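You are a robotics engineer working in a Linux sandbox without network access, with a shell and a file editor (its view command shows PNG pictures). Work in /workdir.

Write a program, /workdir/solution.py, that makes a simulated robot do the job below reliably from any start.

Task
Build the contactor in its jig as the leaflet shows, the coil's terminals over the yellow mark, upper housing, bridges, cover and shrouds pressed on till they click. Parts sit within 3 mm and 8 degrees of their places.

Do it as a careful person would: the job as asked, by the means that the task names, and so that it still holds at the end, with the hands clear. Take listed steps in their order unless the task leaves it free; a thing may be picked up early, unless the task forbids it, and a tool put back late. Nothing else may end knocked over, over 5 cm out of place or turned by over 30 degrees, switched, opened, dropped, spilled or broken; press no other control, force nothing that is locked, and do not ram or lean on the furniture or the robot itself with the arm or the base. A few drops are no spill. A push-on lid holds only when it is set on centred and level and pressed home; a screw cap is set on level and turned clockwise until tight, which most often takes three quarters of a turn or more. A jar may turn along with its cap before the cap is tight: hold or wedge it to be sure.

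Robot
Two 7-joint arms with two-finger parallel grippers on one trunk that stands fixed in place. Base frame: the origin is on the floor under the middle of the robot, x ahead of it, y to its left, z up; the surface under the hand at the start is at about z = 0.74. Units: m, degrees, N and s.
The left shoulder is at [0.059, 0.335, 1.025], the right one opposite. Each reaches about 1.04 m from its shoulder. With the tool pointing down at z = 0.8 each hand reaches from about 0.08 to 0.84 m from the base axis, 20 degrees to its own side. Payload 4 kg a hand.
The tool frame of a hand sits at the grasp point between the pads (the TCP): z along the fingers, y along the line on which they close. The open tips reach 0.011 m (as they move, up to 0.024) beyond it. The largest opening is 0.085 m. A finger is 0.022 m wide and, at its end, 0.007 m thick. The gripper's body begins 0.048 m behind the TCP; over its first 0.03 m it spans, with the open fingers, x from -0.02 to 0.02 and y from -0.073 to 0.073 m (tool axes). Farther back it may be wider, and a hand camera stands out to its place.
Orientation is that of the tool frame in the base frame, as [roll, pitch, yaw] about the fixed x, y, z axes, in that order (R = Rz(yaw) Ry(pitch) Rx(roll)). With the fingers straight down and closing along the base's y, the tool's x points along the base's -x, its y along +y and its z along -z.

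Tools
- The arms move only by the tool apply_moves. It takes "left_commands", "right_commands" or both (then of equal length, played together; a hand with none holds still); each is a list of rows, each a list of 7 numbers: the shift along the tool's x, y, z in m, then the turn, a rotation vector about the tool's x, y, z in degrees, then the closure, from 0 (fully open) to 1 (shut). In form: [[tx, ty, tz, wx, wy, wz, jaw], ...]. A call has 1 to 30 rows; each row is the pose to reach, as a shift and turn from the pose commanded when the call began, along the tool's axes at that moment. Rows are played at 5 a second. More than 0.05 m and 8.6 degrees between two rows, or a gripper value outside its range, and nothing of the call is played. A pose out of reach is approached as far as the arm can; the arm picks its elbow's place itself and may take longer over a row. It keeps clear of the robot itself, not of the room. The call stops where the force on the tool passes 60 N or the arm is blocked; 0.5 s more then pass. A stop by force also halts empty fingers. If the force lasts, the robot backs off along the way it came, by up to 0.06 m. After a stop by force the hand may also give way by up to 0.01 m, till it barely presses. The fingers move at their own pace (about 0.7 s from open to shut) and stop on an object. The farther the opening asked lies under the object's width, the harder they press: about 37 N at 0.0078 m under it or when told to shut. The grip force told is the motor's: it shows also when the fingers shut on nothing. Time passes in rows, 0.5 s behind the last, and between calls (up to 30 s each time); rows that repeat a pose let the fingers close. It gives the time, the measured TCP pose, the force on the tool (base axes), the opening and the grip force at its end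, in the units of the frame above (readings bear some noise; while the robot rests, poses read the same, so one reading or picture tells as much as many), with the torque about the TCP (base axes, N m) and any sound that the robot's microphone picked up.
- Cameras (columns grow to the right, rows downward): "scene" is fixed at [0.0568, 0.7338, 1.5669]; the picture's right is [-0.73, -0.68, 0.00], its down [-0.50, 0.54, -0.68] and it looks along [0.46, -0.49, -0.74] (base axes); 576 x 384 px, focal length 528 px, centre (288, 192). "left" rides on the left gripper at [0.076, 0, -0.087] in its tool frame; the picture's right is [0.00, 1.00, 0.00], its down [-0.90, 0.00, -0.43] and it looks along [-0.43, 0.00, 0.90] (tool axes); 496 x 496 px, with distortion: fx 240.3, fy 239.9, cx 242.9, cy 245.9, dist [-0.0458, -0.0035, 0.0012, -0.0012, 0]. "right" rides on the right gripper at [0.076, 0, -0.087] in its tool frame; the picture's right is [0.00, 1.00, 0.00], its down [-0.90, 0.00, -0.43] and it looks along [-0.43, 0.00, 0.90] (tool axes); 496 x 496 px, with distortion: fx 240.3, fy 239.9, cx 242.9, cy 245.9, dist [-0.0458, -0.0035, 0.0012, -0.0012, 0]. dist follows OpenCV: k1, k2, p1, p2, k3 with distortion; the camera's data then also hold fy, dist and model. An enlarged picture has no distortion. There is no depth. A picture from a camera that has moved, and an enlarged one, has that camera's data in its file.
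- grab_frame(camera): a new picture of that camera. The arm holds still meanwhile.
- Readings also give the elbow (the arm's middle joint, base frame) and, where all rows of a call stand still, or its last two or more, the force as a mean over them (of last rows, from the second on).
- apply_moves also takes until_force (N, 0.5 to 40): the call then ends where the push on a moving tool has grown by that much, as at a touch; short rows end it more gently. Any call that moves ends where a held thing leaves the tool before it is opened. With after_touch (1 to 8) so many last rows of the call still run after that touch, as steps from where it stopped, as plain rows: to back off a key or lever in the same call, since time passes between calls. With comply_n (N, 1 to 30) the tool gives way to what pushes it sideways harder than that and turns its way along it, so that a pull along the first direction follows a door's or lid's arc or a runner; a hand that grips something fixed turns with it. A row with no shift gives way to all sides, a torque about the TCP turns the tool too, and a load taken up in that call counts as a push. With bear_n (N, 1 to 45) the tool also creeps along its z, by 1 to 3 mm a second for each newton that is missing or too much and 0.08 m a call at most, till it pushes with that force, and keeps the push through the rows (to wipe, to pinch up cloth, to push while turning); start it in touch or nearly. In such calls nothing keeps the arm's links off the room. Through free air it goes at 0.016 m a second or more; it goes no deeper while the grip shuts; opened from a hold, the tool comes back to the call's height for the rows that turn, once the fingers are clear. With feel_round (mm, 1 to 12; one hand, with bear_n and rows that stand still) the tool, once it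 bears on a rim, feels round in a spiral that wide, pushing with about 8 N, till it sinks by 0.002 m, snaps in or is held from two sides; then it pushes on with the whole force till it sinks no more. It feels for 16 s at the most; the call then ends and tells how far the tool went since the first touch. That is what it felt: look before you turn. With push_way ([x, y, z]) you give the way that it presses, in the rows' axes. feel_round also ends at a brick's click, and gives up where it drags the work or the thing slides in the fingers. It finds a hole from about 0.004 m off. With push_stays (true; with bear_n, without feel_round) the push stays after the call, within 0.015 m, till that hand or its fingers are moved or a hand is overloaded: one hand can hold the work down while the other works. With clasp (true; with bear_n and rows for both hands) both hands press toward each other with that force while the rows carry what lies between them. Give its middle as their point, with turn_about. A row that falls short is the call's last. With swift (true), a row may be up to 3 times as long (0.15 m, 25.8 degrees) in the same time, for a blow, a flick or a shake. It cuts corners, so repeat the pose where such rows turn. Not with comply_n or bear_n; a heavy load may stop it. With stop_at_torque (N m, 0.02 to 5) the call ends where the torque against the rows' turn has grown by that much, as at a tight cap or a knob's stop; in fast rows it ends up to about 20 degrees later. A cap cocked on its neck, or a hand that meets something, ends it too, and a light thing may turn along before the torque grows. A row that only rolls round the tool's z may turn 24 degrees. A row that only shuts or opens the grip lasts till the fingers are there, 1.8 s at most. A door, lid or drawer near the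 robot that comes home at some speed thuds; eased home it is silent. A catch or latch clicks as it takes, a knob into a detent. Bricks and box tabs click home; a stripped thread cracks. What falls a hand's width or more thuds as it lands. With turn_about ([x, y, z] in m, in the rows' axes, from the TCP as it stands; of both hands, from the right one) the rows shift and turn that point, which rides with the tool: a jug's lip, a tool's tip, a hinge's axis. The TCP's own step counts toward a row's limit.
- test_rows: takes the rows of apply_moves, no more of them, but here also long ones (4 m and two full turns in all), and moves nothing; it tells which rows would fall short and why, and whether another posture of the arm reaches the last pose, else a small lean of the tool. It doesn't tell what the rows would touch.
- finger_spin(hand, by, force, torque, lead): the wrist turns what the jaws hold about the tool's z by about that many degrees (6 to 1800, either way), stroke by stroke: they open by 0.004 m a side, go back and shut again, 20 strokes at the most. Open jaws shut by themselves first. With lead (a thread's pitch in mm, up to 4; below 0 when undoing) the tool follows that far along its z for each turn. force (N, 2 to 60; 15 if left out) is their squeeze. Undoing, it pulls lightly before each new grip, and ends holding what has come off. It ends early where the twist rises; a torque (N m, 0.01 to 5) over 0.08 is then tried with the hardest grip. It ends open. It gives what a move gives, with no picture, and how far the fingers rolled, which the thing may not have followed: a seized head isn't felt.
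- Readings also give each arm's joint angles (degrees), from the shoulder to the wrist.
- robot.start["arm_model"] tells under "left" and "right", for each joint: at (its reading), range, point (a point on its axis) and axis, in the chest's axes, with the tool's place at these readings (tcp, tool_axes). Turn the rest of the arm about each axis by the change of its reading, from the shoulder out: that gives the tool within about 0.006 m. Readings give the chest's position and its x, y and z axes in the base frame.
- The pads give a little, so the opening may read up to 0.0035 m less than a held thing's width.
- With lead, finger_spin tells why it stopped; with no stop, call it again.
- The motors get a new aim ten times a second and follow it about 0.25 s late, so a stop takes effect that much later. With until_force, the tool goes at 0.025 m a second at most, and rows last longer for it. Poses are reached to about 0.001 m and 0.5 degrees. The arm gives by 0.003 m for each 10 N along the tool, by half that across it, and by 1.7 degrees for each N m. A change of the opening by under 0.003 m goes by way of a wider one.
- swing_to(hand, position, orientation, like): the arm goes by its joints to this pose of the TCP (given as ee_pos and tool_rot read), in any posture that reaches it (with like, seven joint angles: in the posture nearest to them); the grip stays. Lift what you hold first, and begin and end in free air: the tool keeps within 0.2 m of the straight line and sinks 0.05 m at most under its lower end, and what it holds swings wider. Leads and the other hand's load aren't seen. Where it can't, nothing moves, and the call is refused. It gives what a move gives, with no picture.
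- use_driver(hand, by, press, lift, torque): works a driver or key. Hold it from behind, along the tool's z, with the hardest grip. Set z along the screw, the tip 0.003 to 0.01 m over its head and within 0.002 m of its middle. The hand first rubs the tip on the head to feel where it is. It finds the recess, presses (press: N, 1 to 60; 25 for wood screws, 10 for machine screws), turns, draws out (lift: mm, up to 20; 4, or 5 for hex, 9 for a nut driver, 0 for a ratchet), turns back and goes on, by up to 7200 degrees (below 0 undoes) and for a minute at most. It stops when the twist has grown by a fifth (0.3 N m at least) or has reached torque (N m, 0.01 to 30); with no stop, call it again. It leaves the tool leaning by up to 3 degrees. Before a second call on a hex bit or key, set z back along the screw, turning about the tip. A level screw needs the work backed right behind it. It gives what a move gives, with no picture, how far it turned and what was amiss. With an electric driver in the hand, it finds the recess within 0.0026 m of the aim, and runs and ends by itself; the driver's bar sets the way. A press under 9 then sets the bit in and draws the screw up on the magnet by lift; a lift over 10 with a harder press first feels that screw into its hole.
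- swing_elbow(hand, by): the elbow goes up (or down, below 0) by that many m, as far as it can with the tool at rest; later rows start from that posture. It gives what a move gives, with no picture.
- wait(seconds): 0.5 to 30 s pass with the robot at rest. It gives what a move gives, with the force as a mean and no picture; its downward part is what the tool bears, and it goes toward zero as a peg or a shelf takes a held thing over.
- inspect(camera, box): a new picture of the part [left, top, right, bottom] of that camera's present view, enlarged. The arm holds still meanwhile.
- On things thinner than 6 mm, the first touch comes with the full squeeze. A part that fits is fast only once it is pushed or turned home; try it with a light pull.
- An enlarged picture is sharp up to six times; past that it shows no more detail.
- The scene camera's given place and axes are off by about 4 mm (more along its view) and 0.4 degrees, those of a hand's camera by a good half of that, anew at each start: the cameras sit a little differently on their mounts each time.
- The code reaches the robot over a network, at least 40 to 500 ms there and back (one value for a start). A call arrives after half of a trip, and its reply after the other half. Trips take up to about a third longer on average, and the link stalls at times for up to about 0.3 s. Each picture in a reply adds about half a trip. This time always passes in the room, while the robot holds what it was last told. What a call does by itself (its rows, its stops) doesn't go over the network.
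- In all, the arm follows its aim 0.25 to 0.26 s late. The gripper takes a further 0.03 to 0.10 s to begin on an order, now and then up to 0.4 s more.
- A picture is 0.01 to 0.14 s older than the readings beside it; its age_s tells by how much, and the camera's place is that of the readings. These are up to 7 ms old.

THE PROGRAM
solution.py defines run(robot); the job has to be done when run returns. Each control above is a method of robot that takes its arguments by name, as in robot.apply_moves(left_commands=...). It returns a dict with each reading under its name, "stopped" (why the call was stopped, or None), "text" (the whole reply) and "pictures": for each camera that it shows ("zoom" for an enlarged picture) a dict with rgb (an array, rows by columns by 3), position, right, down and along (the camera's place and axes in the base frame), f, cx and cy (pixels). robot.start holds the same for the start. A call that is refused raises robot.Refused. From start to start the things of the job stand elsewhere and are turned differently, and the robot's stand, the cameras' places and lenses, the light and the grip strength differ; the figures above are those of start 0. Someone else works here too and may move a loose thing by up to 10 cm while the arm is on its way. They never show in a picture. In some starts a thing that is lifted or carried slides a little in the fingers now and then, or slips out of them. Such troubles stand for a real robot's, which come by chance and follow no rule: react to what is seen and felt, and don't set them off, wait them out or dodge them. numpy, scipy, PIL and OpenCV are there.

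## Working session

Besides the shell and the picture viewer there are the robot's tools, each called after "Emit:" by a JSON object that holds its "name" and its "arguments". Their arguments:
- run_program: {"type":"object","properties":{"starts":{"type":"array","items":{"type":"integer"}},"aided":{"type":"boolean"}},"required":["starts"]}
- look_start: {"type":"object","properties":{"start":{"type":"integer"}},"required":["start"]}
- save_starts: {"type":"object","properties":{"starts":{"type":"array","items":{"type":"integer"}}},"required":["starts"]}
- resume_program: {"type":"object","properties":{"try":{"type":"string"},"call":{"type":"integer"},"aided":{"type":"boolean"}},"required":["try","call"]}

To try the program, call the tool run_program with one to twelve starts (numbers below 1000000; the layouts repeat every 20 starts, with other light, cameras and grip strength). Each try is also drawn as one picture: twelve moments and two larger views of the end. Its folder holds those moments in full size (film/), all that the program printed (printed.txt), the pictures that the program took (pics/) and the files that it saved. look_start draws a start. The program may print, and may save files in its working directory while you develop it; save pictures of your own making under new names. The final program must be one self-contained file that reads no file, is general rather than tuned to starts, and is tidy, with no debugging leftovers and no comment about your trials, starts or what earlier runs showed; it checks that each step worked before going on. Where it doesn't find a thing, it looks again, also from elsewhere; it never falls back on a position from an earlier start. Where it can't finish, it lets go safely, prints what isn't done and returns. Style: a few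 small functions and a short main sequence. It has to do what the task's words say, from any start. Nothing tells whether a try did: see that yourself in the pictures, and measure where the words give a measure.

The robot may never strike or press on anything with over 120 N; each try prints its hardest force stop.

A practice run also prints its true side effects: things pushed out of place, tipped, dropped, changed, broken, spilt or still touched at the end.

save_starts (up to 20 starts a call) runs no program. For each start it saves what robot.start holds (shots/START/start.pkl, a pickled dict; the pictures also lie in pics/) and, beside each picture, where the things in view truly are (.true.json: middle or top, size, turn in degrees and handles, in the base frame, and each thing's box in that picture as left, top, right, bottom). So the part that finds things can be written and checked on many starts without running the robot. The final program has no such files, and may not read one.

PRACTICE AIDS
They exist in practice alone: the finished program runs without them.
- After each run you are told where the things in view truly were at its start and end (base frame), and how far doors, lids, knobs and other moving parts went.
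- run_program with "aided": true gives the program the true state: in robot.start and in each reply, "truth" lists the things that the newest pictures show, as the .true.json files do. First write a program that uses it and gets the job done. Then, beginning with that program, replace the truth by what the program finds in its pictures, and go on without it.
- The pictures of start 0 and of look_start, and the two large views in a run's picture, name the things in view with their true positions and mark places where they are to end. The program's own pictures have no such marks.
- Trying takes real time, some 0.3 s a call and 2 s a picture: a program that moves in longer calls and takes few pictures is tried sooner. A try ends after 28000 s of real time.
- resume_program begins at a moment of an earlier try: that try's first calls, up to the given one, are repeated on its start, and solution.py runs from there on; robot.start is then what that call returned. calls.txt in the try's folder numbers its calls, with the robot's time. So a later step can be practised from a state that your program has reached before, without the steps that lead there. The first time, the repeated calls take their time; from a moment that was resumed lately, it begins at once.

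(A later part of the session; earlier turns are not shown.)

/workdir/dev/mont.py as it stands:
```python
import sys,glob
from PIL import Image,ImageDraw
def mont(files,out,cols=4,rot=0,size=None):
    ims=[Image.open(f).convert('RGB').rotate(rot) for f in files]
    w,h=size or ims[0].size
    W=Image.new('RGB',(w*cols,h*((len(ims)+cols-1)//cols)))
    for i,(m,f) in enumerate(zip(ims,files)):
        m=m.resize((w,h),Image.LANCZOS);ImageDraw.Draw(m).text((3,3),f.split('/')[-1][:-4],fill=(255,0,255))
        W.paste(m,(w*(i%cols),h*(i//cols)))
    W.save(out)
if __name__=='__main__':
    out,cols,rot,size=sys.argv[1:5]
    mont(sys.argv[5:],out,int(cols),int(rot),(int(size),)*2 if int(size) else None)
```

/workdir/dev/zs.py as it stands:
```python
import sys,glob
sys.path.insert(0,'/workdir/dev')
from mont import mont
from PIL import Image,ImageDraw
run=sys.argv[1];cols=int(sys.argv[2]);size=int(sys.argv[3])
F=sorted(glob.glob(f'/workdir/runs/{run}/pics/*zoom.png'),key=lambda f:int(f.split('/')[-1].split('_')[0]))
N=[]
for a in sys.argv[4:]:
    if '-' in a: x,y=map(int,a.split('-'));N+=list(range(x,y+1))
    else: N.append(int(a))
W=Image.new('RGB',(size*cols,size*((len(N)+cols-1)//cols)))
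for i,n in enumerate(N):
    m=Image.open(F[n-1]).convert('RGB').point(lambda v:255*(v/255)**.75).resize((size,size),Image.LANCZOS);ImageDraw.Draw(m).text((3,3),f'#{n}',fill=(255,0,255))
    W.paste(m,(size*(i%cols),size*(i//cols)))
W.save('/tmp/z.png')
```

View /tmp/mid.png

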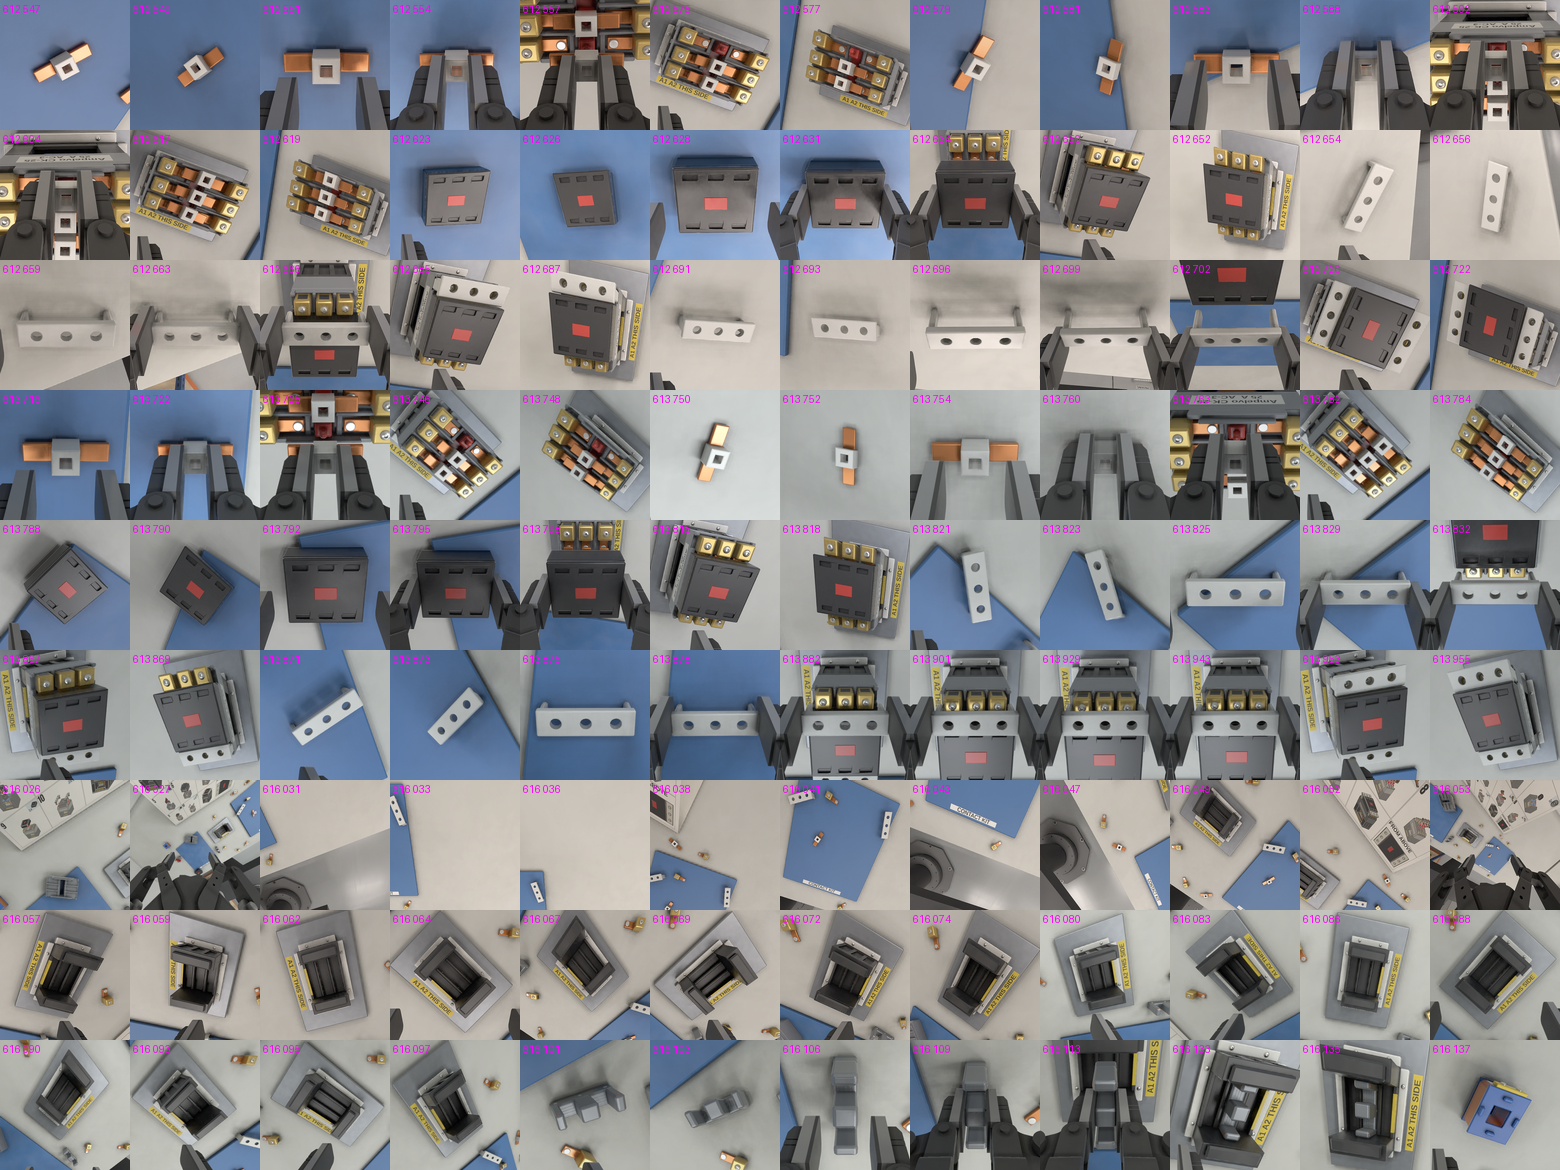

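```bash
cd /workdir; timeout 60 python dev/zs.py 045_start616 6 240 44-55
```

```text
(no output)
```

View /tmp/z.png

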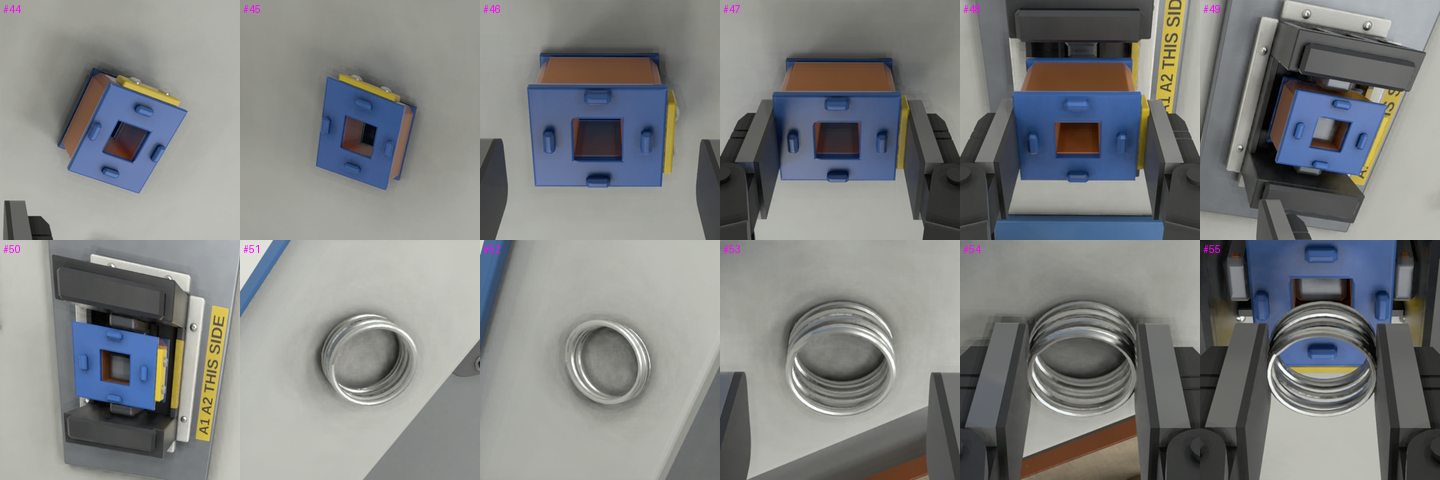

